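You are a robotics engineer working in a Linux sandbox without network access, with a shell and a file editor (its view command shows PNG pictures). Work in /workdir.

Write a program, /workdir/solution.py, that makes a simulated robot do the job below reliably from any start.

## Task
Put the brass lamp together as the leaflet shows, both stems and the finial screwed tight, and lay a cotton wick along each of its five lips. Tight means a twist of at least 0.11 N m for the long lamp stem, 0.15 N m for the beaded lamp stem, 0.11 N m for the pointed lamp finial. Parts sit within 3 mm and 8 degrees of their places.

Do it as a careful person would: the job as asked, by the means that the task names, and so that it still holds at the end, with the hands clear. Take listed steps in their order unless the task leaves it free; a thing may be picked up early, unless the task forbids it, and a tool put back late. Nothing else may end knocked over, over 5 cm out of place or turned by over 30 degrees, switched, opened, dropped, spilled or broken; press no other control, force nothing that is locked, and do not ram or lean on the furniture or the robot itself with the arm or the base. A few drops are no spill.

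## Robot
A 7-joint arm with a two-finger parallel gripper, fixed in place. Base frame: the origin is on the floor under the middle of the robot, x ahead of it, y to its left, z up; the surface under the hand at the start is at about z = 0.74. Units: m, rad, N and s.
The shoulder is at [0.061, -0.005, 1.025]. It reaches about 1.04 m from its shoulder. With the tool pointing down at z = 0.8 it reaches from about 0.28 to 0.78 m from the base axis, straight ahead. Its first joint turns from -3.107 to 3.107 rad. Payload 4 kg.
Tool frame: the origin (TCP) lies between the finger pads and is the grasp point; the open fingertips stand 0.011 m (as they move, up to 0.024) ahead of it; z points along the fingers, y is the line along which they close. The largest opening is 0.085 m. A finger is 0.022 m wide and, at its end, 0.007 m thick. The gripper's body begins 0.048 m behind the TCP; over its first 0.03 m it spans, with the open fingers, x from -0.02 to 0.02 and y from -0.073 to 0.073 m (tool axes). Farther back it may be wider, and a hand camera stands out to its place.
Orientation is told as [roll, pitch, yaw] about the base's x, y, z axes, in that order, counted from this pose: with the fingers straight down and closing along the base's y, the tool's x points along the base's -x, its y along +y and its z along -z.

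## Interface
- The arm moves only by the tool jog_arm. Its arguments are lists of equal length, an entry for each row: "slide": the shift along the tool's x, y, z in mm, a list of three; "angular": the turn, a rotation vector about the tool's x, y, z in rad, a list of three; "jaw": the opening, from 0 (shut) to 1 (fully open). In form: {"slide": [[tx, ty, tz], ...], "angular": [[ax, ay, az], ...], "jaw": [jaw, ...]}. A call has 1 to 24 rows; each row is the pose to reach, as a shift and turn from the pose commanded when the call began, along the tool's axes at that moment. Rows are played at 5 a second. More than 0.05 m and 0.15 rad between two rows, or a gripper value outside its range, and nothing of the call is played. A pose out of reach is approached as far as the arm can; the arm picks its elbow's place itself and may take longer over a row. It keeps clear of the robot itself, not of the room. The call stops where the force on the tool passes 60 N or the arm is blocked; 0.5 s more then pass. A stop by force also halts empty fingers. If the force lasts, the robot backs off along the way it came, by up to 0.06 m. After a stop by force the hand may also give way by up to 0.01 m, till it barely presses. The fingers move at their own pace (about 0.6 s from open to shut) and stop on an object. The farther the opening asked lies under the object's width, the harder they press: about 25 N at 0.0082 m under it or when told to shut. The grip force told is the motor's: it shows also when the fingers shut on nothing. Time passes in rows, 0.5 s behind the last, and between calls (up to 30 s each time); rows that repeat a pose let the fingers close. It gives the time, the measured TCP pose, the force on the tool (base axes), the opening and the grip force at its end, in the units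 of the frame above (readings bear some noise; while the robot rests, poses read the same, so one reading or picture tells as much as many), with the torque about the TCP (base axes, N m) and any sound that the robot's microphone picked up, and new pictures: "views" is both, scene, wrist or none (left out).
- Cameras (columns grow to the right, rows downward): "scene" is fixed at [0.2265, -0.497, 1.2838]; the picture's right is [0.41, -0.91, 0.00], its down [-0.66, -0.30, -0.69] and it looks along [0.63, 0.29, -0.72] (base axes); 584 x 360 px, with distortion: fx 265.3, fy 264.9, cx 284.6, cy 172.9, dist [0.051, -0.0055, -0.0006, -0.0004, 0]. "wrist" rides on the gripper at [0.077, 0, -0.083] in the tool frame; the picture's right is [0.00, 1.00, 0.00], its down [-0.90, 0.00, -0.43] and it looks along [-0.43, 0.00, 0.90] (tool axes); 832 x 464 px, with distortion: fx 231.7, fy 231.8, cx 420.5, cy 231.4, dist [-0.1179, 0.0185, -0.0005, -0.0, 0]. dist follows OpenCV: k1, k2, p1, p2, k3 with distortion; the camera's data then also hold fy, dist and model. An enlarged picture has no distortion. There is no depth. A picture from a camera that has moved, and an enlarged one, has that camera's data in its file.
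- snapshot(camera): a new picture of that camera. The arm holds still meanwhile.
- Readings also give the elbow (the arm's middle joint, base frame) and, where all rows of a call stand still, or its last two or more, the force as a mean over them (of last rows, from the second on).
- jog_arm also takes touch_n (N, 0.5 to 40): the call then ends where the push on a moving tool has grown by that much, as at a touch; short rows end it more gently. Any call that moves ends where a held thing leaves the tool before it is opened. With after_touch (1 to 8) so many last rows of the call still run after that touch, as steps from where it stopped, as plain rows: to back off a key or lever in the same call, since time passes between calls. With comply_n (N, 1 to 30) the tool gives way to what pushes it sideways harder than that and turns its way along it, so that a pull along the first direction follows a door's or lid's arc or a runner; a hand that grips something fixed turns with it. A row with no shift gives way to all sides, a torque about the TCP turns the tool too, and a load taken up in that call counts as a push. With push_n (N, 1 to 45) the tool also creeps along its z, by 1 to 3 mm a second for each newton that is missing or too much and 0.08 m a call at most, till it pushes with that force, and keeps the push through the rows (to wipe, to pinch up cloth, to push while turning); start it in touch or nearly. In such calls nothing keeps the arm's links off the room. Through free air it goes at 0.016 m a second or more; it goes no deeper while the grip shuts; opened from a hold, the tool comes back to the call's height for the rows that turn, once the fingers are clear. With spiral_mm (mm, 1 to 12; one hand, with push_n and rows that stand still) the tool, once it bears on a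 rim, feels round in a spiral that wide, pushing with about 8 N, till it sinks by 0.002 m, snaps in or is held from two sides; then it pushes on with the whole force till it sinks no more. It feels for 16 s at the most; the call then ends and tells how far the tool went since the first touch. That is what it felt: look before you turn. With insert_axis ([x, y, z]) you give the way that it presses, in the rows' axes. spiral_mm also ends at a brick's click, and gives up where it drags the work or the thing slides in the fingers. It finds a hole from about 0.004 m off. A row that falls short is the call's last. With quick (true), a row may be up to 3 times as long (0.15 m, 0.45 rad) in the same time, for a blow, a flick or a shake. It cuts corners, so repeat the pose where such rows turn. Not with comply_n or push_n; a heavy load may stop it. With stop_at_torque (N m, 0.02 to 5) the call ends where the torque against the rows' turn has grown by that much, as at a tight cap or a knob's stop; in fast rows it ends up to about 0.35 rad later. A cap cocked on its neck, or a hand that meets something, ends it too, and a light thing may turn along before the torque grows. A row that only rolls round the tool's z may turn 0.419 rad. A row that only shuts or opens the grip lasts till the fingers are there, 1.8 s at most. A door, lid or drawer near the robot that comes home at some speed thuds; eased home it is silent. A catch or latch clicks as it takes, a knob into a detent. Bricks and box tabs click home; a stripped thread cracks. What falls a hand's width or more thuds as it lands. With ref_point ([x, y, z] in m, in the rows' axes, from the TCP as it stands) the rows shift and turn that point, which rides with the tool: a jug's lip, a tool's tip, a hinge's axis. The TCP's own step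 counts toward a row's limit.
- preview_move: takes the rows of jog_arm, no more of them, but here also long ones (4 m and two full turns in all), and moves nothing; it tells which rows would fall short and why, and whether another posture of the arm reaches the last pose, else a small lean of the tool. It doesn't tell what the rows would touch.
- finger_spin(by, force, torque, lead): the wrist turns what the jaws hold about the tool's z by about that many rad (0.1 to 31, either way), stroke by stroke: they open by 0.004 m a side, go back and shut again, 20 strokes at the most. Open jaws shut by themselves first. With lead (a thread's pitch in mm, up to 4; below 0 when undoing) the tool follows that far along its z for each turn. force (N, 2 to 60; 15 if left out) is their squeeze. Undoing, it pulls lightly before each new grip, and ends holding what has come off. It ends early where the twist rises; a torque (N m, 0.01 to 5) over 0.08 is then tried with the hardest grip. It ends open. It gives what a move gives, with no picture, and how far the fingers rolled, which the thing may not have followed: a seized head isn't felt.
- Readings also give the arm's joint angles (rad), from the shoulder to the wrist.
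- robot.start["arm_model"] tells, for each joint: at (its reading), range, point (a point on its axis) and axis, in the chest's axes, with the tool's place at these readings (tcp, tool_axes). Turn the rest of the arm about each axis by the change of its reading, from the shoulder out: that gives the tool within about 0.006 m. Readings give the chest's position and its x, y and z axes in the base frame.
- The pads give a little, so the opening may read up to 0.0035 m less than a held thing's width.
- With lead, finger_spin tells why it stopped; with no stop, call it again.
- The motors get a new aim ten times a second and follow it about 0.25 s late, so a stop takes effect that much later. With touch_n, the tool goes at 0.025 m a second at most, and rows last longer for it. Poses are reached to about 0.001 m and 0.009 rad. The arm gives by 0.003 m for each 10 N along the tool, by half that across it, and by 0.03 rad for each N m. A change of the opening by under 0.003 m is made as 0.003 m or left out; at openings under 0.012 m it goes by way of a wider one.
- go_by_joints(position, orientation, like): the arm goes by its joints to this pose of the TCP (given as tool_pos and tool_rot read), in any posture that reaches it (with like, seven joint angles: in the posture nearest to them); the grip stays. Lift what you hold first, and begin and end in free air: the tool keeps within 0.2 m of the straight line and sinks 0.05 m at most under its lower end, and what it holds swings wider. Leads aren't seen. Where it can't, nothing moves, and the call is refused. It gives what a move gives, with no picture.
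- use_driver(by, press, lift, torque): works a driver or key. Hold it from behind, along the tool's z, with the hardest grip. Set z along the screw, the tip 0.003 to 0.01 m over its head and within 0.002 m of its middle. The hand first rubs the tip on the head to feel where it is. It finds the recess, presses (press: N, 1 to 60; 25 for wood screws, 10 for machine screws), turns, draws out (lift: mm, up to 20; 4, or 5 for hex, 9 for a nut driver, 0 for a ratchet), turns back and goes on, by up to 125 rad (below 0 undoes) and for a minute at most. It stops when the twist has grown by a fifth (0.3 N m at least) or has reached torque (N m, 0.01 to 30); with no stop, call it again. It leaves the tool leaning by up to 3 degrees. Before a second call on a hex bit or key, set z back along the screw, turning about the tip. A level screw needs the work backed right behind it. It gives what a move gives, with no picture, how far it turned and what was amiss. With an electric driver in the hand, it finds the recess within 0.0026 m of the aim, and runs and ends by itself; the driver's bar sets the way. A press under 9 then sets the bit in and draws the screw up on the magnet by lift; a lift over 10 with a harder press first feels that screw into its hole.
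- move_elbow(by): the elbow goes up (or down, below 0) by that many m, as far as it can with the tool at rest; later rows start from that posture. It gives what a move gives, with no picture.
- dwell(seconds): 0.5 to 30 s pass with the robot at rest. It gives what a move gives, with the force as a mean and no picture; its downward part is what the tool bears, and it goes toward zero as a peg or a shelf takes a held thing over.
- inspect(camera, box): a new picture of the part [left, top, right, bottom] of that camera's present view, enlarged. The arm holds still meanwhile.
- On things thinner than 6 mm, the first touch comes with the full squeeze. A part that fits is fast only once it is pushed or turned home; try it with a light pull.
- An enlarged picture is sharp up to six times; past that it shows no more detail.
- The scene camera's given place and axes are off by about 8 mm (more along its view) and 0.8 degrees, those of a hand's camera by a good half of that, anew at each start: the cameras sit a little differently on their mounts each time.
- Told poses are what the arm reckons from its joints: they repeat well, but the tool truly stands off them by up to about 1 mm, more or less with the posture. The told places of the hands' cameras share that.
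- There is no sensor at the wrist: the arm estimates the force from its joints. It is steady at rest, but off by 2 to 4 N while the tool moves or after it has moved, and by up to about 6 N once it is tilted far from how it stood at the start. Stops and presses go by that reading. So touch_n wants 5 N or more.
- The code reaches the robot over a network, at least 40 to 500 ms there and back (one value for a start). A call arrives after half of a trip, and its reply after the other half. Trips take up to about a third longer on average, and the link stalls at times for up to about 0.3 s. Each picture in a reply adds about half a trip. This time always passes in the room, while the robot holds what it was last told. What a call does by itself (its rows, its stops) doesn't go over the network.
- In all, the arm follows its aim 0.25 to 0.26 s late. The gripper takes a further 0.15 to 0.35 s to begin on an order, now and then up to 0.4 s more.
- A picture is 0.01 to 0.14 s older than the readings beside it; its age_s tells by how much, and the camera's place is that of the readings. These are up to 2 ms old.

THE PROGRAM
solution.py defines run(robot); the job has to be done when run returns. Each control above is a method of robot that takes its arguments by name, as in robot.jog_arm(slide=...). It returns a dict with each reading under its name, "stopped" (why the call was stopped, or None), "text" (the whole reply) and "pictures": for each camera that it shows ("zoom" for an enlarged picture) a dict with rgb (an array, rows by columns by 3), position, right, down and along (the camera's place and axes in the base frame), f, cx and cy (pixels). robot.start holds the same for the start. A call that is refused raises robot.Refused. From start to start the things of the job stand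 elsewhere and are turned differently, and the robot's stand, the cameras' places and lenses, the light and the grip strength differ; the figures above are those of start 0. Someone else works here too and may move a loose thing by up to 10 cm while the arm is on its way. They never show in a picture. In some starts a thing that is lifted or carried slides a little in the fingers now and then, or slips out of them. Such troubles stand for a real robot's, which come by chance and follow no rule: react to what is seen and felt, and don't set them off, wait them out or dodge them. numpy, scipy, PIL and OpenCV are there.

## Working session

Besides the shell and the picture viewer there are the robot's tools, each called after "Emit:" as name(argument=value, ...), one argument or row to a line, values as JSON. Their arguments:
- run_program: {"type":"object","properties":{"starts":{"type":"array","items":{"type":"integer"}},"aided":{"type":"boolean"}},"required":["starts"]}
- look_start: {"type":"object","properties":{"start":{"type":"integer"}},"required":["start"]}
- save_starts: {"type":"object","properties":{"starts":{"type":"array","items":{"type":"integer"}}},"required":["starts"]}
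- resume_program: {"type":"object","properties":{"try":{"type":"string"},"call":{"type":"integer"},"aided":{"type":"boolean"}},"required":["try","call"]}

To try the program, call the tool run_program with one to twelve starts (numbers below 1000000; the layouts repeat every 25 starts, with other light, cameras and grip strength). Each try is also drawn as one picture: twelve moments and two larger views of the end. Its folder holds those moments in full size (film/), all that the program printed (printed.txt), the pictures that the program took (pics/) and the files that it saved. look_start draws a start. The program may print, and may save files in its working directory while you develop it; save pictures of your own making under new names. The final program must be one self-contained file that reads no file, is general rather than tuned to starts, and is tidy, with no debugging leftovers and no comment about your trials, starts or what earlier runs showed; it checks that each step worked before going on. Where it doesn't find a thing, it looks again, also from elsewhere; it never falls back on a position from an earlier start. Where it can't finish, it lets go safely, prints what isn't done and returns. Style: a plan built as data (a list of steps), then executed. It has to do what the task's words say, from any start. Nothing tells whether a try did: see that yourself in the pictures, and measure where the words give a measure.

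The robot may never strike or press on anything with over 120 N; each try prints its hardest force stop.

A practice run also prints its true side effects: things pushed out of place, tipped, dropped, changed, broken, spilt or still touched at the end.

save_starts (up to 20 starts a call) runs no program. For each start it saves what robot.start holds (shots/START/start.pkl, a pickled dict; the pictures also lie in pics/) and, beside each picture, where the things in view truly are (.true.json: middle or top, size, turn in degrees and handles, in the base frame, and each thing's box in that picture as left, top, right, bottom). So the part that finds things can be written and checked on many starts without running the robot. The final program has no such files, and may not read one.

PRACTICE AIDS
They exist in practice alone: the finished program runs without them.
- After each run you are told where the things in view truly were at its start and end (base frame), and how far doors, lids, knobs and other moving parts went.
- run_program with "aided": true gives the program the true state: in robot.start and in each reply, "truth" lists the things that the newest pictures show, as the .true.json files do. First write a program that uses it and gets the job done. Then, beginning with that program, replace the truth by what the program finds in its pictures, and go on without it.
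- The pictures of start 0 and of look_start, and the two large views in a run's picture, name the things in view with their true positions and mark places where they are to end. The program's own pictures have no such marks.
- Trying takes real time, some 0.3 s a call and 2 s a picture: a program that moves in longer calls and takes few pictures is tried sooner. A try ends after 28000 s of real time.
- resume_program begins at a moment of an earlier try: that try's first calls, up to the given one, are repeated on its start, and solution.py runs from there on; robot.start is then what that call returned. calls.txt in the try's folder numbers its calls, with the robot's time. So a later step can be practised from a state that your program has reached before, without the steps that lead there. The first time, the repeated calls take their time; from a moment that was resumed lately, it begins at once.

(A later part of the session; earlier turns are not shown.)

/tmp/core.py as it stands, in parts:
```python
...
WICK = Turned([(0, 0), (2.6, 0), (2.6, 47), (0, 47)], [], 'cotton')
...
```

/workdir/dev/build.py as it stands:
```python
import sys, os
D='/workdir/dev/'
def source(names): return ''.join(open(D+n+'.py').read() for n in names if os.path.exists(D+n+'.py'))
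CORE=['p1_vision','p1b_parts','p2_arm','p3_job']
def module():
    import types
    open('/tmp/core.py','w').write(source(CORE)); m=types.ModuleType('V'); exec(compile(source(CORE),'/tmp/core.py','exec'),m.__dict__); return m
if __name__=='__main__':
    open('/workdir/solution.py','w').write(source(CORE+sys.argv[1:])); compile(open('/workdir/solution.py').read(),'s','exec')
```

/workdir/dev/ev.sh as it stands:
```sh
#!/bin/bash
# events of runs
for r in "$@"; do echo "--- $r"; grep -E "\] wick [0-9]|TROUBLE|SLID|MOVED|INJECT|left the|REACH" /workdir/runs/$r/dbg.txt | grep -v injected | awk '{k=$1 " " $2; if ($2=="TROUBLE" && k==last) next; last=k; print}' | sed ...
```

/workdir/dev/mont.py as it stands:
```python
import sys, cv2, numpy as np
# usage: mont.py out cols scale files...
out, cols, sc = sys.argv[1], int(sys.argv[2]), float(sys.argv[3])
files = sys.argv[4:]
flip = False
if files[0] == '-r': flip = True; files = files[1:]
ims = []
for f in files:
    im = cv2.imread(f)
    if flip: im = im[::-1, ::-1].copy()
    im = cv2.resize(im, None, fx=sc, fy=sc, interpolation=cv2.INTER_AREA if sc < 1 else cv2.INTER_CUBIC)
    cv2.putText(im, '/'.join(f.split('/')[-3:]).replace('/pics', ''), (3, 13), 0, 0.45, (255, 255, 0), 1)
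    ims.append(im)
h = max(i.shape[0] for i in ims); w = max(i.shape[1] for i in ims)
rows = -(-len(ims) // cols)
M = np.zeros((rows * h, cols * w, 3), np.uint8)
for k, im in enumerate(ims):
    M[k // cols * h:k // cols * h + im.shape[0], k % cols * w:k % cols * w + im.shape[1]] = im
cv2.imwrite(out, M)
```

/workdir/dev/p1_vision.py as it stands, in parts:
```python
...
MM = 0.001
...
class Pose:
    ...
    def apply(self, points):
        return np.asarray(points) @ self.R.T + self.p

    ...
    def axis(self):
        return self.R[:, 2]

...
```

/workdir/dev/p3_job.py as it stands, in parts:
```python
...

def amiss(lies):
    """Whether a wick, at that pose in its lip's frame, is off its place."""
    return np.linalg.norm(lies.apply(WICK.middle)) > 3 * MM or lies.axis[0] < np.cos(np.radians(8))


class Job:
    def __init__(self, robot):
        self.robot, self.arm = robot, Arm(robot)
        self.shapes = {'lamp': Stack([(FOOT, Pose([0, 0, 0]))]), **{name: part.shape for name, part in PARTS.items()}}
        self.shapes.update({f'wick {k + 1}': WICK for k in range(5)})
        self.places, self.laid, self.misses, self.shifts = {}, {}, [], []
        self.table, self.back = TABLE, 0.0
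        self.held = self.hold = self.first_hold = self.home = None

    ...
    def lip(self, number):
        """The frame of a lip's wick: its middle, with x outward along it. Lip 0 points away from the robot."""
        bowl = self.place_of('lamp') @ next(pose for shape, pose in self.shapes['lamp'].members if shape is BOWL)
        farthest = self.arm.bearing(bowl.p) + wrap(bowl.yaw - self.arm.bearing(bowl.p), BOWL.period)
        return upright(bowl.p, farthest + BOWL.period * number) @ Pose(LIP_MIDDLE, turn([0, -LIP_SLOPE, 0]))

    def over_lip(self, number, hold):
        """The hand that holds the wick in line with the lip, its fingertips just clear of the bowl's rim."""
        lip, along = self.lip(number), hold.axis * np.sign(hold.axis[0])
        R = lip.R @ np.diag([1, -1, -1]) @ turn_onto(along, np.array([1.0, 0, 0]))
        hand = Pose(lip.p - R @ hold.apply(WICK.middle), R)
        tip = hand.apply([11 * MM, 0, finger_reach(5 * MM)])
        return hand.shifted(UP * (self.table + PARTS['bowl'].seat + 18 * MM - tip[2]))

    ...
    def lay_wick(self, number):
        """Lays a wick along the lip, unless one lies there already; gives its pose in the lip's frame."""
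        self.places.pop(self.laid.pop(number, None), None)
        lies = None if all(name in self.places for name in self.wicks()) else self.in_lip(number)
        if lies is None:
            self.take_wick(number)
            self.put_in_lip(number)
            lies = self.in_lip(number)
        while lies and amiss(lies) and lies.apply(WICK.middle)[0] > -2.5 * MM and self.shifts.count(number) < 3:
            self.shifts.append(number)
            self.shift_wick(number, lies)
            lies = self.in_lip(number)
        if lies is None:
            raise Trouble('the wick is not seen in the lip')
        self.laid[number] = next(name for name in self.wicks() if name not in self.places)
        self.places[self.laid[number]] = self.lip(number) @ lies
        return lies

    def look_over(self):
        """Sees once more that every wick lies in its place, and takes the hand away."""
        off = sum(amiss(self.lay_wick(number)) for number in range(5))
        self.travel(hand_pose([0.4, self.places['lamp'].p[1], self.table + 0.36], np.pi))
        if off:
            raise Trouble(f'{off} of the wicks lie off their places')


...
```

View /tmp/a.png

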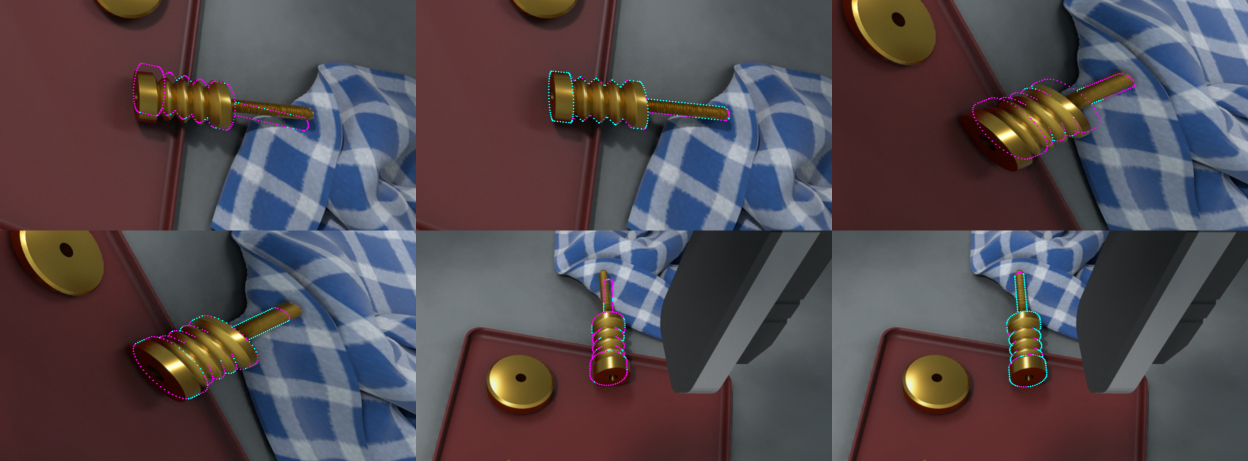

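```bash
cd /workdir; python3 - <<'E'
s=open('dev/p3_job.py').read()
old=s[s.index("def amiss(lies):"):s.index("class Job:")]
new='''def amiss(lies):
    """How far a wick, at that pose in its lip's frame, is off its place: 1 is as far as it may be."""
    return max(np.linalg.norm(lies.apply(WICK.middle)) / (3 * MM), np.arccos(min(lies.axis[0], 1)) / np.radians(8))


'''
s=s.replace(old,new)
s=s.replace("while lies and amiss(lies) and","while lies and amiss(lies) > 0.8 and").replace("sum(amiss(self.lay_wick(number)) for","sum(amiss(self.lay_wick(number)) > 1 for")
s=s.replace("hand = Pose(lip.p - R @ hold.apply(WICK.middle), R)","hand = Pose(lip.apply([0.5 * MM, 0, 0]) - R @ hold.apply(WICK.middle), R)")
open('dev/p3_job.py','w').write(s)
E
cp dev/p3_job.py dev/p3_job_v3.py; python3 dev/build.py dbg
```

```text
(no output)
```

Emit:
run_program(
  starts=[25,26,27,28,29,30,31,33],
  aided=true,
)

```text
start 25: the program ran to its end; ended at 1274 s after 458 calls; force stops 0; side effects: none; picture: runs/041_start25/film.png
truly, at the start (base frame, m): lamp foot middle [0.576, -0.059, 0.765], turned -86.0 degrees; lamp ring middle [0.524, 0.207, 0.752], turned 96.0 degrees; round drip dish middle [0.472, -0.22, 0.756], turned 71.0 degrees; star oil bowl middle [0.665, -0.225, 0.761], turned -90.0 degrees; cotton wick middle [0.513, -0.353, 0.76], turned -90.0 degrees; cotton wick middle [0.559, -0.353, 0.76], turned -90.0 degrees; cotton wick middle [0.605, -0.353, 0.76], turned -90.0 degrees; cotton wick middle [0.651, -0.353, 0.76], turned -90.0 degrees; cotton wick middle [0.697, -0.353, 0.76], turned -90.0 degrees; long lamp stem middle [0.655, 0.11, 0.79], turned 96.0 degrees; beaded lamp stem middle [0.644, 0.22, 0.798], turned 96.0 degrees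; pointed lamp finial middle [0.536, 0.097, 0.777], turned 96.0 degrees; wick board middle [0.605, -0.275, 0.749], turned -90.0 degrees
truly, at the end (base frame, m): lamp foot middle [0.576, -0.059, 0.765], turned -87.0 degrees; lamp ring middle [0.577, -0.06, 0.858], turned 44.0 degrees; round drip dish middle [0.577, -0.059, 0.931], turned 87.0 degrees; star oil bowl middle [0.579, -0.055, 0.953], turned -26.0 degrees; cotton wick middle [0.583, -0.098, 0.952], turned -80.0 degrees; cotton wick middle [0.542, -0.078, 0.952], turned -151.0 degrees; cotton wick middle [0.548, -0.032, 0.952], turned 137.0 degrees; cotton wick middle [0.616, -0.065, 0.952], turned -9.0 degrees; cotton wick middle [0.593, -0.024, 0.952], turned 66.0 degrees; long lamp stem middle [0.576, -0.059, 0.828], turned 86.0 degrees; beaded lamp stem middle [0.576, -0.059, 0.92], turned 46.0 degrees; pointed lamp finial middle [0.576, -0.059, 0.999], turned -139.0 degrees
1 troubles; slide the dish on: the dish has slid in the fingers

start 26: the program ran to its end; ended at 1228 s after 441 calls; force stops 0; side effects: none; picture: runs/041_start26/film.png
truly, at the start (base frame, m): lamp foot middle [0.57, -0.108, 0.765], turned -178.0 degrees; lamp ring middle [0.619, 0.198, 0.752], turned 87.0 degrees; round drip dish middle [0.542, -0.276, 0.757], turned -18.0 degrees; star oil bowl middle [0.706, -0.274, 0.761], turned -89.0 degrees; cotton wick middle [0.555, -0.403, 0.76], turned -89.0 degrees; cotton wick middle [0.601, -0.403, 0.76], turned -89.0 degrees; cotton wick middle [0.647, -0.402, 0.76], turned -89.0 degrees; cotton wick middle [0.693, -0.402, 0.76], turned -89.0 degrees; cotton wick middle [0.739, -0.401, 0.76], turned -89.0 degrees; long lamp stem middle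 [0.734, 0.083, 0.79], turned 87.0 degrees; beaded lamp stem middle [0.739, 0.192, 0.798], turned 87.0 degrees; pointed lamp finial middle [0.614, 0.088, 0.777], turned 87.0 degrees; lamp stem tray middle [0.677, 0.14, 0.746], turned -93.0 degrees
truly, at the end (base frame, m): lamp foot middle [0.57, -0.108, 0.765], turned -178.0 degrees; lamp ring middle [0.571, -0.108, 0.858], turned 35.0 degrees; round drip dish middle [0.571, -0.108, 0.931], turned 3.0 degrees; star oil bowl middle [0.573, -0.104, 0.953], turned -30.0 degrees; cotton wick middle [0.588, -0.076, 0.951], turned 60.0 degrees; cotton wick middle [0.536, -0.122, 0.952], turned -157.0 degrees; cotton wick middle [0.545, -0.079, 0.952], turned -49.0 degrees; cotton wick middle [0.575, -0.145, 0.952], turned 95.0 degrees; cotton wick middle [0.609, -0.117, 0.952], turned 167.0 degrees; long lamp stem middle [0.57, -0.108, 0.828], turned -152.0 degrees; beaded lamp stem middle [0.57, -0.108, 0.92], turned -78.0 degrees; pointed lamp finial middle [0.57, -0.108, 0.999], turned -141.0 degrees
1 troubles; screw the beaded stem on: a pose is out of reach

start 27: the program ran to its end; ended at 1245 s after 478 calls; force stops 0; side effects: none; picture: runs/041_start27/film.png
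truly, at the start (base frame, m): lamp foot middle [0.642, 0.051, 0.765], turned -88.0 degrees; lamp ring middle [0.614, 0.328, 0.752], turned 87.0 degrees; round drip dish middle [0.558, -0.135, 0.757], turned -64.0 degrees; star oil bowl middle [0.715, -0.125, 0.761], turned -90.0 degrees; cotton wick middle [0.563, -0.253, 0.76], turned -90.0 degrees; cotton wick middle [0.609, -0.253, 0.76], turned -90.0 degrees; long lamp stem middle [0.728, 0.212, 0.79], turned 87.0 degrees; beaded lamp stem middle [0.734, 0.322, 0.798], turned 87.0 degrees; pointed lamp finial middle [0.608, 0.218, 0.777], turned 87.0 degrees; wick board middle [0.655, -0.175, 0.749], turned -90.0 degrees
truly, at the end (base frame, m): lamp foot middle [0.642, 0.051, 0.765], turned -87.0 degrees; lamp ring middle [0.642, 0.051, 0.858], turned 53.0 degrees; round drip dish middle [0.642, 0.051, 0.931], turned -35.0 degrees; star oil bowl middle [0.643, 0.056, 0.953], turned -13.0 degrees; cotton wick middle [0.615, 0.026, 0.952], turned -138.0 degrees; cotton wick middle [0.61, 0.07, 0.952], turned -31.0 degrees; cotton wick middle [0.657, 0.016, 0.952], turned -68.0 degrees; cotton wick middle [0.683, 0.055, 0.952], turned 5.0 degrees; cotton wick middle [0.652, 0.087, 0.951], turned 76.0 degrees; long lamp stem middle [0.642, 0.051, 0.828], turned 157.0 degrees; beaded lamp stem middle [0.642, 0.051, 0.92], turned 34.0 degrees; pointed lamp finial middle [0.642, 0.051, 0.999], turned -140.0 degrees
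2 troubles; lay a wick along lip 4: the wick 5 is not where it was

start 28: the program ran to its end; ended at 1524 s after 604 calls; force stops 0; side effects: none; picture: runs/041_start28/film.png
truly, at the start (base frame, m): lamp foot middle [0.601, -0.012, 0.765], turned -91.0 degrees; lamp ring middle [0.514, 0.254, 0.752], turned 100.0 degrees; round drip dish middle [0.492, -0.194, 0.757], turned 6.0 degrees; star oil bowl middle [0.665, -0.175, 0.761], turned -90.0 degrees; cotton wick middle [0.559, -0.303, 0.76], turned -90.0 degrees; cotton wick middle [0.651, -0.303, 0.76], turned -90.0 degrees; long lamp stem middle [0.651, 0.166, 0.79], turned 100.0 degrees; beaded lamp stem middle [0.632, 0.275, 0.798], turned 100.0 degrees; pointed lamp finial middle [0.533, 0.146, 0.777], turned 100.0 degrees; wick board middle [0.605, -0.225, 0.749], turned -90.0 degrees
truly, at the end (base frame, m): lamp foot middle [0.601, -0.012, 0.765], turned -96.0 degrees; lamp ring middle [0.601, -0.012, 0.858], turned 44.0 degrees; round drip dish middle [0.601, -0.011, 0.931], turned 24.0 degrees; star oil bowl middle [0.603, -0.007, 0.953], turned -10.0 degrees; cotton wick middle [0.607, 0.025, 0.952], turned 80.0 degrees; cotton wick middle [0.64, -0.007, 0.952], turned 7.0 degrees; cotton wick middle [0.577, -0.037, 0.951], turned -134.0 degrees; cotton wick middle [0.568, 0.007, 0.952], turned 153.0 degrees; cotton wick middle [0.617, -0.046, 0.952], turned -66.0 degrees; long lamp stem middle [0.601, -0.012, 0.828], turned 99.0 degrees; beaded lamp stem middle [0.601, -0.012, 0.92], turned 60.0 degrees; pointed lamp finial middle [0.601, -0.012, 0.999], turned -133.0 degrees
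11 troubles; Not done: see that every wick lies in its place

start 29: the program ran to its end; ended at 1083 s after 387 calls; force stops 0; side effects: none; picture: runs/041_start29/film.png
truly, at the start (base frame, m): lamp foot middle [0.586, 0.154, 0.765], turned -96.0 degrees; lamp ring middle [0.562, 0.437, 0.752], turned 85.0 degrees; round drip dish middle [0.568, -0.047, 0.757], turned 118.0 degrees; star oil bowl middle [0.697, -0.003, 0.761], turned 177.0 degrees; cotton wick middle [0.513, -0.153, 0.76], turned -90.0 degrees; cotton wick middle [0.559, -0.153, 0.76], turned -90.0 degrees; cotton wick middle [0.605, -0.153, 0.76], turned -90.0 degrees; cotton wick middle [0.651, -0.153, 0.76], turned -90.0 degrees; cotton wick middle [0.697, -0.153, 0.76], turned -90.0 degrees; long lamp stem middle [0.672, 0.318, 0.79], turned 85.0 degrees; beaded lamp stem middle [0.682, 0.427, 0.798], turned 85.0 degrees; pointed lamp finial middle [0.553, 0.328, 0.777], turned 85.0 degrees; wick board middle [0.605, -0.075, 0.749], turned -90.0 degrees; lamp stem tray middle [0.617, 0.377, 0.746], turned -95.0 degrees; lamp leaflet middle [0.87, 0.15, 0.873], turned -90.0 degrees
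truly, at the end (base frame, m): lamp foot middle [0.586, 0.154, 0.765], turned -96.0 degrees; lamp ring middle [0.586, 0.155, 0.858], turned 65.0 degrees; round drip dish middle [0.585, 0.154, 0.931], turned 146.0 degrees; star oil bowl middle [0.583, 0.15, 0.953], turned 140.0 degrees; cotton wick middle [0.624, 0.164, 0.952], turned 13.0 degrees; cotton wick middle [0.606, 0.123, 0.952], turned 122.0 degrees; cotton wick middle [0.589, 0.193, 0.952], turned 85.0 degrees; cotton wick middle [0.56, 0.126, 0.952], turned 50.0 degrees; cotton wick middle [0.55, 0.169, 0.952], turned 157.0 degrees; long lamp stem middle [0.586, 0.154, 0.828], turned 76.0 degrees; beaded lamp stem middle [0.586, 0.154, 0.92], turned 55.0 degrees; pointed lamp finial middle [0.586, 0.154, 0.999], turned -146.0 degrees
0 troubles;

start 30: the program ran to its end; ended at 1110 s after 380 calls; force stops 0; side effects: none; picture: runs/041_start30/film.png
truly, at the start (base frame, m): lamp foot middle [0.632, 0.056, 0.765], turned -83.0 degrees; lamp ring middle [0.606, 0.342, 0.752], turned 87.0 degrees; round drip dish middle [0.58, -0.125, 0.757], turned 90.0 degrees; star oil bowl middle [0.715, -0.125, 0.761], turned -90.0 degrees; cotton wick middle [0.563, -0.253, 0.76], turned -90.0 degrees; cotton wick middle [0.609, -0.253, 0.76], turned -90.0 degrees; cotton wick middle [0.655, -0.253, 0.76], turned -90.0 degrees; cotton wick middle [0.701, -0.253, 0.76], turned -90.0 degrees; cotton wick middle [0.747, -0.253, 0.76], turned -90.0 degrees; long lamp stem middle [0.719, 0.225, 0.79], turned 87.0 degrees; beaded lamp stem middle [0.725, 0.335, 0.798], turned 87.0 degrees; pointed lamp finial middle [0.599, 0.232, 0.777], turned 87.0 degrees
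truly, at the end (base frame, m): lamp foot middle [0.632, 0.056, 0.765], turned -83.0 degrees; lamp ring middle [0.633, 0.056, 0.858], turned 56.0 degrees; round drip dish middle [0.633, 0.056, 0.931], turned 108.0 degrees; star oil bowl middle [0.634, 0.06, 0.953], turned -14.0 degrees; cotton wick middle [0.649, 0.021, 0.952], turned -69.0 degrees; cotton wick middle [0.643, 0.092, 0.952], turned 75.0 degrees; cotton wick middle [0.604, 0.032, 0.952], turned 41.0 degrees; cotton wick middle [0.601, 0.077, 0.952], turned 148.0 degrees; cotton wick middle [0.672, 0.057, 0.952], turned 4.0 degrees; long lamp stem middle [0.632, 0.056, 0.828], turned 148.0 degrees; beaded lamp stem middle [0.632, 0.056, 0.92], turned 58.0 degrees; pointed lamp finial middle [0.632, 0.056, 0.999], turned -140.0 degrees
0 troubles;

start 31: the program ran to its end; ended at 1128 s after 475 calls; force stops 0; side effects: none; picture: runs/041_start31/film.png
truly, at the start (base frame, m): lamp foot middle [0.59, -0.109, 0.765], turned -11.0 degrees; lamp ring middle [0.586, 0.163, 0.752], turned 91.0 degrees; round drip dish middle [0.547, -0.274, 0.757], turned -38.0 degrees; star oil bowl middle [0.728, -0.306, 0.761], turned -172.0 degrees; cotton wick middle [0.695, -0.408, 0.76], turned -92.0 degrees; long lamp stem middle [0.707, 0.054, 0.79], turned 91.0 degrees; beaded lamp stem middle [0.706, 0.164, 0.798], turned 91.0 degrees; pointed lamp finial middle [0.587, 0.053, 0.777], turned 91.0 degrees
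truly, at the end (base frame, m): lamp foot middle [0.59, -0.109, 0.765], turned -11.0 degrees; lamp ring middle [0.59, -0.109, 0.858], turned 32.0 degrees; round drip dish middle [0.59, -0.109, 0.931], turned -18.0 degrees; star oil bowl middle [0.59, -0.114, 0.953], turned -173.0 degrees; cotton wick middle [0.627, -0.118, 0.952], turned -12.0 degrees; cotton wick middle [0.595, -0.147, 0.952], turned -82.0 degrees; cotton wick middle [0.608, -0.077, 0.952], turned -119.0 degrees; cotton wick middle [0.556, -0.126, 0.952], turned 24.0 degrees; cotton wick middle [0.565, -0.081, 0.952], turned -48.0 degrees; long lamp stem middle [0.59, -0.109, 0.828], turned 83.0 degrees; beaded lamp stem middle [0.59, -0.109, 0.92], turned 50.0 degrees; pointed lamp finial middle [0.59, -0.109, 0.999], turned -140.0 degrees
2 troubles; lay a wick along lip 5: the wick 4 is not where it was

start 33: the program ran to its end; ended at 1246 s after 495 calls; force stops 0; side effects: none; picture: runs/041_start33/film.png
truly, at the start (base frame, m): lamp foot middle [0.65, -0.055, 0.765], turned -97.0 degrees; lamp ring middle [0.588, 0.238, 0.752], turned 93.0 degrees; round drip dish middle [0.54, -0.25, 0.757], turned 32.0 degrees; star oil bowl middle [0.715, -0.225, 0.761], turned -90.0 degrees; cotton wick middle [0.563, -0.353, 0.76], turned -90.0 degrees; cotton wick middle [0.609, -0.353, 0.76], turned -90.0 degrees; cotton wick middle [0.655, -0.353, 0.76], turned -90.0 degrees; cotton wick middle [0.701, -0.353, 0.76], turned -90.0 degrees; long lamp stem middle [0.712, 0.134, 0.79], turned 93.0 degrees; beaded lamp stem middle [0.707, 0.244, 0.798], turned 93.0 degrees; pointed lamp finial middle [0.593, 0.129, 0.777], turned 93.0 degrees; wick board middle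 [0.655, -0.275, 0.749], turned -90.0 degrees
truly, at the end (base frame, m): lamp foot middle [0.651, -0.055, 0.765], turned -97.0 degrees; lamp ring middle [0.651, -0.055, 0.858], turned 41.0 degrees; round drip dish middle [0.651, -0.056, 0.931], turned 64.0 degrees; star oil bowl middle [0.653, -0.051, 0.953], turned -27.0 degrees; cotton wick middle [0.618, -0.074, 0.952], turned -152.0 degrees; cotton wick middle [0.624, -0.029, 0.952], turned 134.0 degrees; cotton wick middle [0.69, -0.061, 0.952], turned 171.0 degrees; cotton wick middle [0.657, -0.096, 0.952], turned 99.0 degrees; long lamp stem middle [0.651, -0.055, 0.828], turned 132.0 degrees; beaded lamp stem middle [0.651, -0.055, 0.92], turned 42.0 degrees; pointed lamp finial middle [0.651, -0.055, 0.999], turned -139.0 degrees
3 troubles; lay a wick along lip 5: stopped in row 6: the held thing left the tool; the commanded pose
```

```bash
cd /workdir; for s in 25 26 27 28 29 30 31 33; do W=150 dev/ev.sh 041_start$s | grep -vE "wick [0-9] (NONE|\[)" | head -14; done; cat > dev/ws.py <<'E'
import sys,re,numpy as np
num=lambda s:[float(x) for x in re.findall(r'-?\d+\.?\d*',s)]
for r in sys.argv[1:]:
    rel={};first={};last={};n={}
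    for l in open(f'/workdir/runs/{r}/dbg.txt'):
        m=re.match(r'\[\d+\] RELEASE (\d) (.*)',l)
        if m: rel[int(m[1])]=num(m[2]); first.pop(int(m[1]),0)
        m=re.match(r'\[\d+\] wick (\d) (\[.*)',l)
        if m: v=num(m[2]); first.setdefault(int(m[1]),v); last[int(m[1])]=v
    print(r[4:],' | '.join('%d: r%4.1f,%4.1f f%4.1f,%4.1f e%4.1f,%4.1f,%2.0f'%(k,*rel.get(k,[9,9])[:2],*first[k][:2],*last[k][:2],last[k][4]) for k in (2,3,1,4,0) if k in last))
E
python3 dev/ws.py $(cd runs; ls -d 041*)
```

```text
--- 041_start25
[147] SLID round drip dish [4.6 -0.4 30.0] tilt 2 by [2.5 -0.5 5.1] z 1031 dt 2.3
[148] TROUBLE check_hold the dish has slid in the fingers
[150] TROUBLE check_hold the dish has slid in the fingers
[151] SLID round drip dish [6.1 1.6 64.9] tilt 19 by [1.5 2.0 34.9] z 821 dt 9.4
[151] jog_arm STOP  16: the held thing left the tool
--- 041_start26
[100] jog_arm STOP None {'t': 291.8, 'tool_pos': [0.727, 0.153, 0.975], 'wrist_force': [-0.8, 0.0, 1.7], 'width': 0.012} REACH out of reach, approache
[100] TROUBLE measure a pose is out of reach
[101] jog_arm STOP None {'t': 293.0, 'tool_pos': [0.726, 0.136, 0.941], 'wrist_force': [-0.5, -0.9, 1.9], 'width': 0.012} REACH out of reach, approach
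--- 041_start27
[245] TROUBLE sight the wick 4 is not where it was
[357] TROUBLE sight the wick 5 is not where it was
[404] jog_arm STOP  4: the held thing left the tool
--- 041_start28
[421] jog_arm STOP  5: the held thing left the tool
[432] TROUBLE see that every wick lies in its place 1 of the wicks lie off their places
[451] TROUBLE see that every wick lies in its place 1 of the wicks lie off their places
[470] TROUBLE see that every wick lies in its place 1 of the wicks lie off their places
[489] TROUBLE see that every wick lies in its place 1 of the wicks lie off their places
[508] TROUBLE see that every wick lies in its place 1 of the wicks lie off their places
[527] TROUBLE see that every wick lies in its place 1 of the wicks lie off their places
[546] TROUBLE see that every wick lies in its place 1 of the wicks lie off their places
[565] TROUBLE see that every wick lies in its place 1 of the wicks lie off their places
[584] TROUBLE see that every wick lies in its place 1 of the wicks lie off their places
[603] TROUBLE see that every wick lies in its place 1 of the wicks lie off their places
--- 041_start29
--- 041_start30
--- 041_start31
[388] TROUBLE sight the wick 5 is not where it was
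[420] TROUBLE sight the wick 4 is not where it was
--- 041_start33
[195] SLID pointed lamp finial [-0.8 0.4 8.0] tilt 0 by [-0.9 0.2 2.9] z 1036 dt 2.3
[198] SLID pointed lamp finial [-0.6 -0.2 10.6] tilt 1 by [0.1 -0.6 2.6 ] z 1024 dt 6.8
[199] TROUBLE check_hold the finial has slid in the fingers
[204] TROUBLE check_hold the finial has slid in the fingers
[428] SLID cotton wick [24.8 17.5 200.6] tilt 115 by [22.3 17.6 180.6] z 963 dt 2.2
[428] jog_arm STOP  6: the held thing left the tool
[428] TROUBLE lay a wick along lip 5  6: the held thing left the tool
[495] END ['screw the finial on: the finial has slid in the fingers', 'screw the finial on: the finial has slid in the fingers', 'lay a wick along lip
start25 2: r 2.1, 0.0 f 1.7, 0.1 e 1.7, 0.1, 1 | 3: r 1.9, 0.3 f 0.8, 0.6 e 0.3, 0.5, 1 | 1: r 2.1,-0.3 f-0.3, 0.8 e-0.3, 0.4, 0 | 4: r 1.7, 0.3 f 1.2, 2.6 e 0.5,-2.1,-2 | 0: r 2.2,-0.3 f 0.4,-0.8 e 0.4,-0.7,-1
start26 2: r 0.9, 0.0 f 1.8,-0.1 e 0.6,-0.1,-0 | 3: r 1.5,-0.2 f 0.0,-0.7 e-1.5,-0.9,-0 | 1: r 2.0,-0.0 f-1.4, 1.7 e-0.3, 1.4, 0 | 4: r 2.2, 0.3 f-0.8, 0.2 e-1.3,-0.0,-1 | 0: r 0.4,-0.2 f 4.8, 0.6 e 0.6,-0.3,-1
start27 2: r 1.9, 0.0 f 0.5, 1.3 e-1.3, 1.5, 1 | 3: r 1.9, 0.1 f 0.6, 1.4 e-2.5, 1.0, 0 | 1: r 2.0,-0.6 f-0.4,-1.1 e-0.8,-1.4,-1 | 4: r 1.9, 0.2 f 0.1, 2.9 e-0.6, 1.0, 0 | 0: r 2.0,-0.3 f 1.4,-0.8 e 1.4,-0.8,-0
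start28 2: r 2.1, 0.5 f 1.0,-1.2 e-0.4,-0.5, 1 | 3: r 1.9, 0.2 f-0.5, 2.3 e-3.3, 1.3, 1 | 1: r 2.1, 0.5 f-0.3, 0.7 e-1.9, 1.0,-1 | 4: r 2.3,-0.2 f-0.2,-0.5 e-1.2,-1.0,-2 | 0: r 2.3,-0.4 f 0.3, 0.3 e 0.2,-0.5,-1
start29 2: r 2.3, 0.3 f 0.6, 0.2 e 0.4, 0.3,-2 | 3: r 2.3, 0.7 f-0.3,-2.0 e-0.6,-1.9, 0 | 1: r 2.5,-0.3 f 0.4,-0.1 e 0.4,-0.2,-1 | 4: r 2.4, 0.1 f-2.0,-0.5 e-2.1,-0.3,-0 | 0: r 2.1, 0.1 f 0.2, 0.6 e 0.2, 0.5,-1
start30 2: r 1.7,-0.3 f 0.3,-0.9 e-0.9,-0.8,-0 | 3: r 1.5, 0.1 f-0.6,-0.7 e-1.6,-0.5, 0 | 1: r 1.8,-0.4 f-0.0,-0.9 e-0.4,-1.0,-1 | 4: r 2.2,-0.1 f-0.1, 0.8 e-0.3, 0.8,-1 | 0: r 1.9,-0.2 f 0.3,-1.6 e 0.3,-1.6,-1
start31 2: r 1.5,-0.4 f 3.3, 1.4 e-1.4,-1.2,-1 | 3: r 1.0,-0.1 f 4.5,-0.2 e-0.5, 0.8,-1 | 1: r 1.2, 0.0 f 2.4,-0.1 e-1.3,-0.0, 0 | 4: r 2.0, 0.0 f-0.3, 0.7 e-0.6, 0.6, 1 | 0: r 2.2, 0.5 f-0.5,-1.4 e-0.6,-1.3,-1
start33 2: r 1.6, 0.5 f 2.0, 1.5 e-0.2, 0.3,-2 | 3: r 2.1, 0.3 f-0.5, 2.3 e-0.6, 0.8, 1 | 1: r 1.9, 0.2 f 0.5, 0.5 e 0.4, 0.4,-1 | 4: r 1.1, 0.4 f 1.2,-1.0 e 1.0,-1.0,-1 | 0: r 1.4,-0.2 f 2.0, 2.0 e 0.3, 0.8, 0
```

```bash
cd /workdir; for s in 26 31 28; do echo "-- $s"; grep -E "wickhold  |wickhold \[|RELEASE|\] wick [0-9] \[|jaws 0.0|INHAND cotton|STOP|wickhold WICK" runs/041_start$s/dbg.txt | awk -F'[][]' '$2>215 && $2<440' | sed -E "s/ +/ /g; s/\[ /[/g; s/(\.[0-9])[0-9]+/\1/g; s/STOP.*as was ask/TOUCH/; s/'wrist_force.*//; s/ by \[0.*//; s/ n[0-9]+ x[0-9]+ \[[^]]*\]//" | cut -c1-100 | head -42; done
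```

```text
-- 26
[221] jog_arm TOUCHe {'t': 631.2, 'tool_pos': [0.5, -0.1, 1.0], 
[230] finger_spin STOP None {'t': 712.2, 'tool_pos': [0.5, -0.1, 1.0], 
[231] finger_spin STOP None {'t': 784.9, 'tool_pos': [0.5, -0.1, 1.0], 
[232] finger_spin STOP the twist at the wrist rose to the torque asked for {'t': 820.6, 'tool_pos': 
[264] jaws 0.0 -> 5.7 [648.2 -402.5 780. ]
[265] INHAND cotton wick [6.3 -0.1 18.2] tilt 0
[270] wickhold WICK q0.4 tilt 81.0 wick [-1.3 2.6 -7.3] 18
[270] wickhold [4.9 0. 26.4] [4.9 0. 26.4] [56.4 -0. -9.9]
[274] RELEASE 2 [0.9 0.0 3.0] [57.3 0.2 -0.0] roll -0.1
[280] wick 2 [1.8 -0.1 -0.3] [57.3 -0.3 0.2] true [2.4 -0.3 0.3]
[296] jaws 0.0 -> 5.7 [603.1 -403.9 780.5]
[297] INHAND cotton wick [2.6 0.3 18.9] tilt 33
[303] wickhold WICK q0.6 tilt 100.3 wick [1.1 0.5 -1.9] 33
[303] wickhold [2.5 0. 21.4] [1.5 0. 21.5] [-56.4 0. 9.8]
[307] RELEASE 3 [1.4 -0.2 7.7] [-57.3 0.0 0.1] roll 0.3
[313] wick 3 [0.0 -0.6 -0.0] [57.3 -0.0 0.3] true [1.2 -0.9 0.5]
[330] jaws 0.0 -> 5.7 [557. -404.9 781.2]
[331] INHAND cotton wick [2.7 0.1 21.0] tilt 11
[337] wickhold WICK q0.6 tilt 99.9 wick [0.0 0.7 -0.2] 15
[337] wickhold [2.3 0. 20.7] [2.5 0. 20.7] [-56.4 -0. 9.6]
[340] RELEASE 1 [2.0 -0.0 8.4] [-57.3 -0.1 -0.0] roll -0.2
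[346] wick 1 [-1.4 1.7 0.0] [57.2 -0.7 0.8] true [-1.0 1.4 0.9]
[366] jaws 0.0 -> 5.7 [694.7 -397.8 781.5]
[367] INHAND cotton wick [1.9 0.3 21.2] tilt 1
[373] wickhold WICK q0.6 tilt 79.8 wick [0.5 0.0 -0.2] 9
[373] wickhold [2.2 0. 21.8] [2.3 -0. 21.8] [54.5 -0. -17.5]
[376] RELEASE 4 [2.1 0.3 9.2] [57.3 0.1 0.1] roll 0.0
[382] wick 4 [-0.8 0.2 0.1] [57.2 -0.7 0.2] true [-0.4 0.3 0.8]
[391] jog_arm TOUCHe {'t': 1125.1, 'tool_pos': [0.7, -0.4, 0.7], 
[393] jaws 0.0 -> 5.7 [737.3 -401. 782.2]
[394] INHAND cotton wick [6.3 -0.4 20.1] tilt 25
[400] wickhold WICK q0.6 tilt 79.7 wick [-5.4 1.3 -7. ] 36
[400] wickhold [4.2 0. 27.4] [1.9 -0. 28.0] [55.5 0. -13.9]
[403] RELEASE 0 [0.4 -0.1 2.3] [57.3 0.0 -0.0] roll 0.1
[409] wick 0 [4.8 0.6 -0.9] [57.3 0.1 0.1] true [5.5 0.2 0.8]
[415] jaws 0.0 -> 5.7 [640.7 -122.5 978.2]
[423] wick 0 [0.5 -0.3 -0.1] [57.3 -0.5 0.3] true [0.2 -0.7 0.7]
[426] wick 0 [0.6 -0.3 -0.1] [57.3 -0.5 0.3] true [0.2 -0.7 0.7]
[429] wick 1 [-0.2 1.3 0.1] [57.3 0.1 0.1] true [-2.5 1.8 0.1]
[432] wick 2 [0.6 -0.1 -0.1] [57.3 -0.3 0.0] true [0.6 0.1 0.6]
[437] wick 3 [-1.5 -0.9 0.2] [57.3 -0.1 0.3] true [-0.9 -1.4 0.9]
-- 31
[218] finger_spin STOP None {'t': 603.3, 'tool_pos': [0.5, -0.1, 1.0], 
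[219] finger_spin STOP None {'t': 675.2, 'tool_pos': [0.5, -0.1, 1.0], 
[220] finger_spin STOP the twist at the wrist rose to the torque asked for {'t': 711.0, 'tool_pos': 
[250] jaws 0.0 -> 5.5 [740.9 -401.7 777.5]
[251] INHAND cotton wick [3.4 0.0 18.1] tilt 1
[257] wickhold WICK q0.4 tilt 80.3 wick [3.9 -3.5 -6.2] 16
[257] wickhold [3.0 0. 25.7] [3.0 0. 25.7] [49.7 -0. -28.3]
[261] RELEASE 2 [1.4 -0.4 5.8] [57.3 0.3 0.2] roll 0.2
[267] wick 2 [3.3 1.4 -0.6] [57.3 0.5 -0.0] true [3.2 1.1 0.3]
[275] jaws 0.0 -> 5.5 [541.7 -58.5 978.2]
[283] wick 2 [0.3 -1.1 -0.1] [57.2 2.1 0.4] true [0.5 -0.7 0.7]
[300] jaws 0.0 -> 5.5 [695.8 -401.9 779.3]
[301] INHAND cotton wick [3.6 -0.4 18.9] tilt 0
[308] wickhold WICK q0.6 tilt 79.3 wick [4.5 2.6 -5.3] 13
[308] wickhold [3.3 0. 25.1] [1.0 -0. 26.2] [51.5 0. -24.9]
[310] RELEASE 3 [1.0 -0.1 5.7 ] [57.3 -0.1 0.0] roll -0.0
[316] wick 3 [4.4 -0.1 -0.8 ] [57.3 -0.2 0. ] true [4.9 -0.5 1.0]
[321] jaws 0.0 -> 5.3 [525.6 -138.5 978.6]
[329] wick 3 [-0.0 0.7 0.1] [57.2 -1.3 0.2] true [0.2 0.9 0.8]
[343] jaws 0.0 -> 5.5 [649.7 -406.4 780.3]
[344] INHAND cotton wick [4.3 0.2 19.9] tilt 0
[349] wickhold WICK q0.6 tilt 80.1 wick [-0.4 -1.5 -4.1 ] 13
[349] wickhold [3.0 0. 23.8] [2.2 0. 24.0] [56.5 -0. -9.5]
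[353] RELEASE 1 [1.2 0.0 4.5 ] [57.3 0. -0.2] roll -0.1
[359] wick 1 [2.3 -0.1 -0.4] [57.2 -0.7 0.1] true [3.1 -0.2 0.3]
[364] jaws 0.0 -> 4.8 [623.3 -49.4 978.8]
[372] wick 1 [-0.9 -0.0 0.1] [57.3 0.3 0.2] true [-0.4 0.4 0.9]
[405] jaws 0.0 -> 5.5 [604. -404.6 782.6]
[406] INHAND cotton wick [2.1 -0.2 22.1 ] tilt 14
[411] wickhold WICK q0.5 tilt 99.9 wick [0.5 -0.5 1.7] 18
[411] wickhold [3.2 0. 20.4] [3.1 -0. 20.4] [-57.0 -0. 5.6]
[412] RELEASE 4 [1.9 0.0 7.8] [-57.3 -0.1 -0.1] roll 0.2
[418] wick 4 [-0.3 0.6 0.0] [57.2 1.1 0.9] true [-1.0 0.4 1.0]
-- 28
[217] jog_arm TOUCHe {'t': 540.8, 'tool_pos': [0.6, -0.0, 1.0], 
[227] finger_spin STOP None {'t': 620.8, 'tool_pos': [0.6, -0.0, 1.0], 
[228] finger_spin STOP None {'t': 693.2, 'tool_pos': [0.6, -0.0, 1.0], 
[229] finger_spin STOP the twist at the wrist rose to the torque asked for {'t': 728.9, 'tool_pos': 
[258] jaws 0.0 -> 5.6 [651.1 -304. 780.2]
[259] INHAND cotton wick [2.8 -0.2 19.8] tilt 4
[266] wickhold WICK q0.5 tilt 99.9 wick [0.7 -0.8 -1.7] 11
[266] wickhold [2.3 0. 20.9] [1.7 -0. 21.0] [-56.4 -0. 9.8]
[270] RELEASE 2 [2.0 0.4 8.5] [-57.3 0.1 0.1] roll -0.5
[276] wick 2 [0.9 -1.2 -0.2] [57.2 -0.7 0.3] true [1.9 -1.3 0.0]
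[290] jaws 0.0 -> 5.6 [604.9 -303.6 780.7]
[291] INHAND cotton wick [1.8 0.0 19.9] tilt 3
[296] wickhold WICK q0.5 tilt 99.7 wick [-0.3 0.3 0.2] 10
[296] wickhold [2.5 0. 19.9] [2.5 0. 19.9] [-56.4 -0. 9.5]
[299] RELEASE 3 [1.8 0.2 9.6] [-57.3 -0.2 0.2] roll 0.2
[305] wick 3 [-0.5 2.2 -0.0] [57.2 0.3 0.6] true [0.0 1.4 0.4]
[319] jaws 0.0 -> 5.6 [513.4 -303.5 780.8]
[320] INHAND cotton wick [2.8 0.5 20.1] tilt 3
[326] wickhold WICK q0.5 tilt 99.9 wick [0.0 -0.4 0.5] 10
[326] wickhold [3.0 0. 20. ] [3.0 -0. 20.0] [-56.4 -0. 9.6]
[330] RELEASE 1 [2.1 0.4 9.0] [-57.3 0.0 -0.2] roll -0.4
[336] wick 1 [-0.3 0.6 -0.0] [57.2 -1.9 0.5] true [-0.2 1.1 0.4]
[351] jaws 0.0 -> 5.6 [693.2 -304.7 780.9]
[352] INHAND cotton wick [1.1 -0.3 21.1] tilt 4
[357] wickhold WICK q0.5 tilt 100.0 wick [-0.1 -0.4 0.0] 17
[357] wickhold [2.1 0. 20.4] [1.6 -0. 20.5 ] [-56.4 -0. 9.9]
[360] RELEASE 4 [2.2 -0.1 8.9] [-57.3 0.0 0.1] roll 0.1
[366] wick 4 [-0.1 -0.4 -0.1] [57.2 -0.8 0.9] true [0.1 -0.7 0.4 ]
[386] jaws 0.0 -> 5.6 [559.2 -303.8 780.6]
[387] INHAND cotton wick [2.5 0.3 19.7] tilt 3
[393] wickhold WICK q0.6 tilt 99.9 wick [-0.1 0.3 -0.4] 11
[393] wickhold [2.2 0. 20.4] [2.2 -0. 20.4] [-56.5 -0. 9.4]
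[395] RELEASE 0 [2.3 -0.3 8.1] [-57.3 -0.0 -0.0] roll 0.1
[401] wick 0 [0.3 0.3 -0.2] [57.2 -0.0 0.8] true [0.3 1.1 0.3]
[404] wick 0 [0.4 0.3 -0.2] [57.2 0.0 0.8] true [0.3 1.1 0.3]
[407] wick 1 [-0.6 0.5 0.1] [57.2 -2.1 0.5] true [-0.3 1.2 0.4]
[410] wick 2 [0.2 -1.3 -0.0] [57.2 -0.6 0.3] true [0.7 -1.0 0.3 ]
[415] wick 3 [-1.6 1.7 0.0] [57.2 0.3 0.7 ] true [-1.1 1.6 0.6]
[420] jaws 0.0 -> 0.0 [553.6 -54.2 981.1]
[421] jog_arm STOP stopped in row 5: the held thing left the tool; the commanded pose is {'t': 1079.
[428] wick 3 [-3.1 1.1 0.4] [57.2 1.3 0.9] true [-3.4 1.2 0. ]
[431] wick 4 [-1.1 -0.9 0.1] [57.2 -1.9 0.9] true [-1.2 -1.5 0.6]
```

```bash
cd /workdir; for x in "26 252 265" "26 383 394" "31 238 251" "31 284 301" "31 330 344"; do set -- $x; echo "-- $1"; awk -F'[][]' -v a=$2 -v b=$3 '$2>=a && $2<=b' runs/041_start$1/dbg.txt | grep -E "sight W|measure|settle|jaws|STOP" | sed -E "s/ +/ /g; s/\[ /[/g; s/(\.[0-9])[0-9]+/\1/g" | cut -c1-120; done; grep -h "^\[[0-9]*\] mount" runs/041_start{25,28,29,30}/dbg.txt; cd runs/041_start26; python3 ../../dev/mont.py /tmp/a.png 3 0.5 $(ls d25[2-9]_sight.jpg d25[2-9]_measure.jpg | head -3) $(ls ../041_start31/d24*_{sight,measure}.jpg | head -3)
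```

```text
-- 26
[256] sight WICK q0.8 n73 x1 [648.1 -426.8 753.9] tilt 83.4 wick [0.7 -1.4 -3.4 ] 0
[258] sight WICK q0.7 n73 x1 [648.0 -425.9 755.4 ] tilt 85.5 wick [0.8 -0.5 -2.7] 0
[258] measure WICK q0.8 n146 x1 [647.9 -429.2 756.5] tilt 98.0 wick [0.8 -3.9 -6.6] 0
[264] jaws 0.0 -> 5.7 [648.2 -402.5 780. ]
-- 26
[385] sight WICK q0.8 n73 x1 [741.0 -427.7 757.7] tilt 90.1 wick [0.7 -3.2 -2.3] 0
[387] sight WICK q0.7 n73 x1 [740.9 -426.3 759.1] tilt 91.8 wick [0.8 -1.8 -1.5] 0
[387] measure WICK q0.8 n146 x1 [741.3 -429.1 756.9] tilt 94.5 wick [1.3 -4.6 -4.8] 0
[391] jog_arm STOP stopped in row 6: the force on the tool changed by as much as was aske {'t': 1125.1, 'tool_pos': [0.7
[393] jaws 0.0 -> 5.7 [737.3 -401. 782.2]
-- 31
[244] sight WICK q0.8 n73 x1 [740.6 -435.2 757.6] tilt 88.3 wick [0.2 -2.7 -1.6] 0
[246] sight WICK q0.7 n73 x1 [740.8 -433.5 759.1] tilt 90.2 wick [0.4 -1.0 -0.9] 0
[246] measure WICK q0.8 n146 x1 [740.7 -437.2 756.7] tilt 95.1 wick [0.7 -4.8 -5.3] 0
[250] jaws 0.0 -> 5.5 [740.9 -401.7 777.5]
-- 31
[292] sight WICK q0.8 n73 x1 [694.9 -432.0 754.8] tilt 83.3 wick [0.2 -0.6 -2.3] 0
[294] sight WICK q0.7 n73 x1 [695.0 -431.4 756.2] tilt 86.0 wick [0.5 -0. -2.0] 0
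[294] measure WICK q0.8 n146 x1 [694.6 -434.5 756.8] tilt 93.0 wick [0.4 -3.1 -4.3] 0
[300] jaws 0.0 -> 5.5 [695.8 -401.9 779.3]
-- 31
[335] sight WICK q0.8 n73 x1 [648.3 -431.5 758.0] tilt 90.3 wick [-0.0 -2.1 -2.1] 0
[337] sight WICK q0.7 n73 x1 [648.1 -431.1 758.3] tilt 91.4 wick [-0.0 -1.6 -2.2] 0
[337] measure WICK q0.8 n146 x1 [648.2 -432.1 757.6] tilt 93.1 wick [-0.0 -2.6 -3.6] 0
[343] jaws 0.0 -> 5.5 [649.7 -406.4 780.3]
[32] mount [2.69 2.51 4.09] [ 0.59 -0.08  0.12] [576.16 -59.74 739.71]
[32] mount [ 5.43 -0.08 -6.31] [ 0.36 -0.31 -0.22] [601.25 -12.42 739.28]
[32] mount [-3.22 -2.26 -0.5 ] [ 0.   -0.34  0.26] [585.65 154.67 739.24]
[31] mount [ 1.66  2.61 -6.39] [0.22 0.27 0.08] [633.51  56.14 738.75]
```

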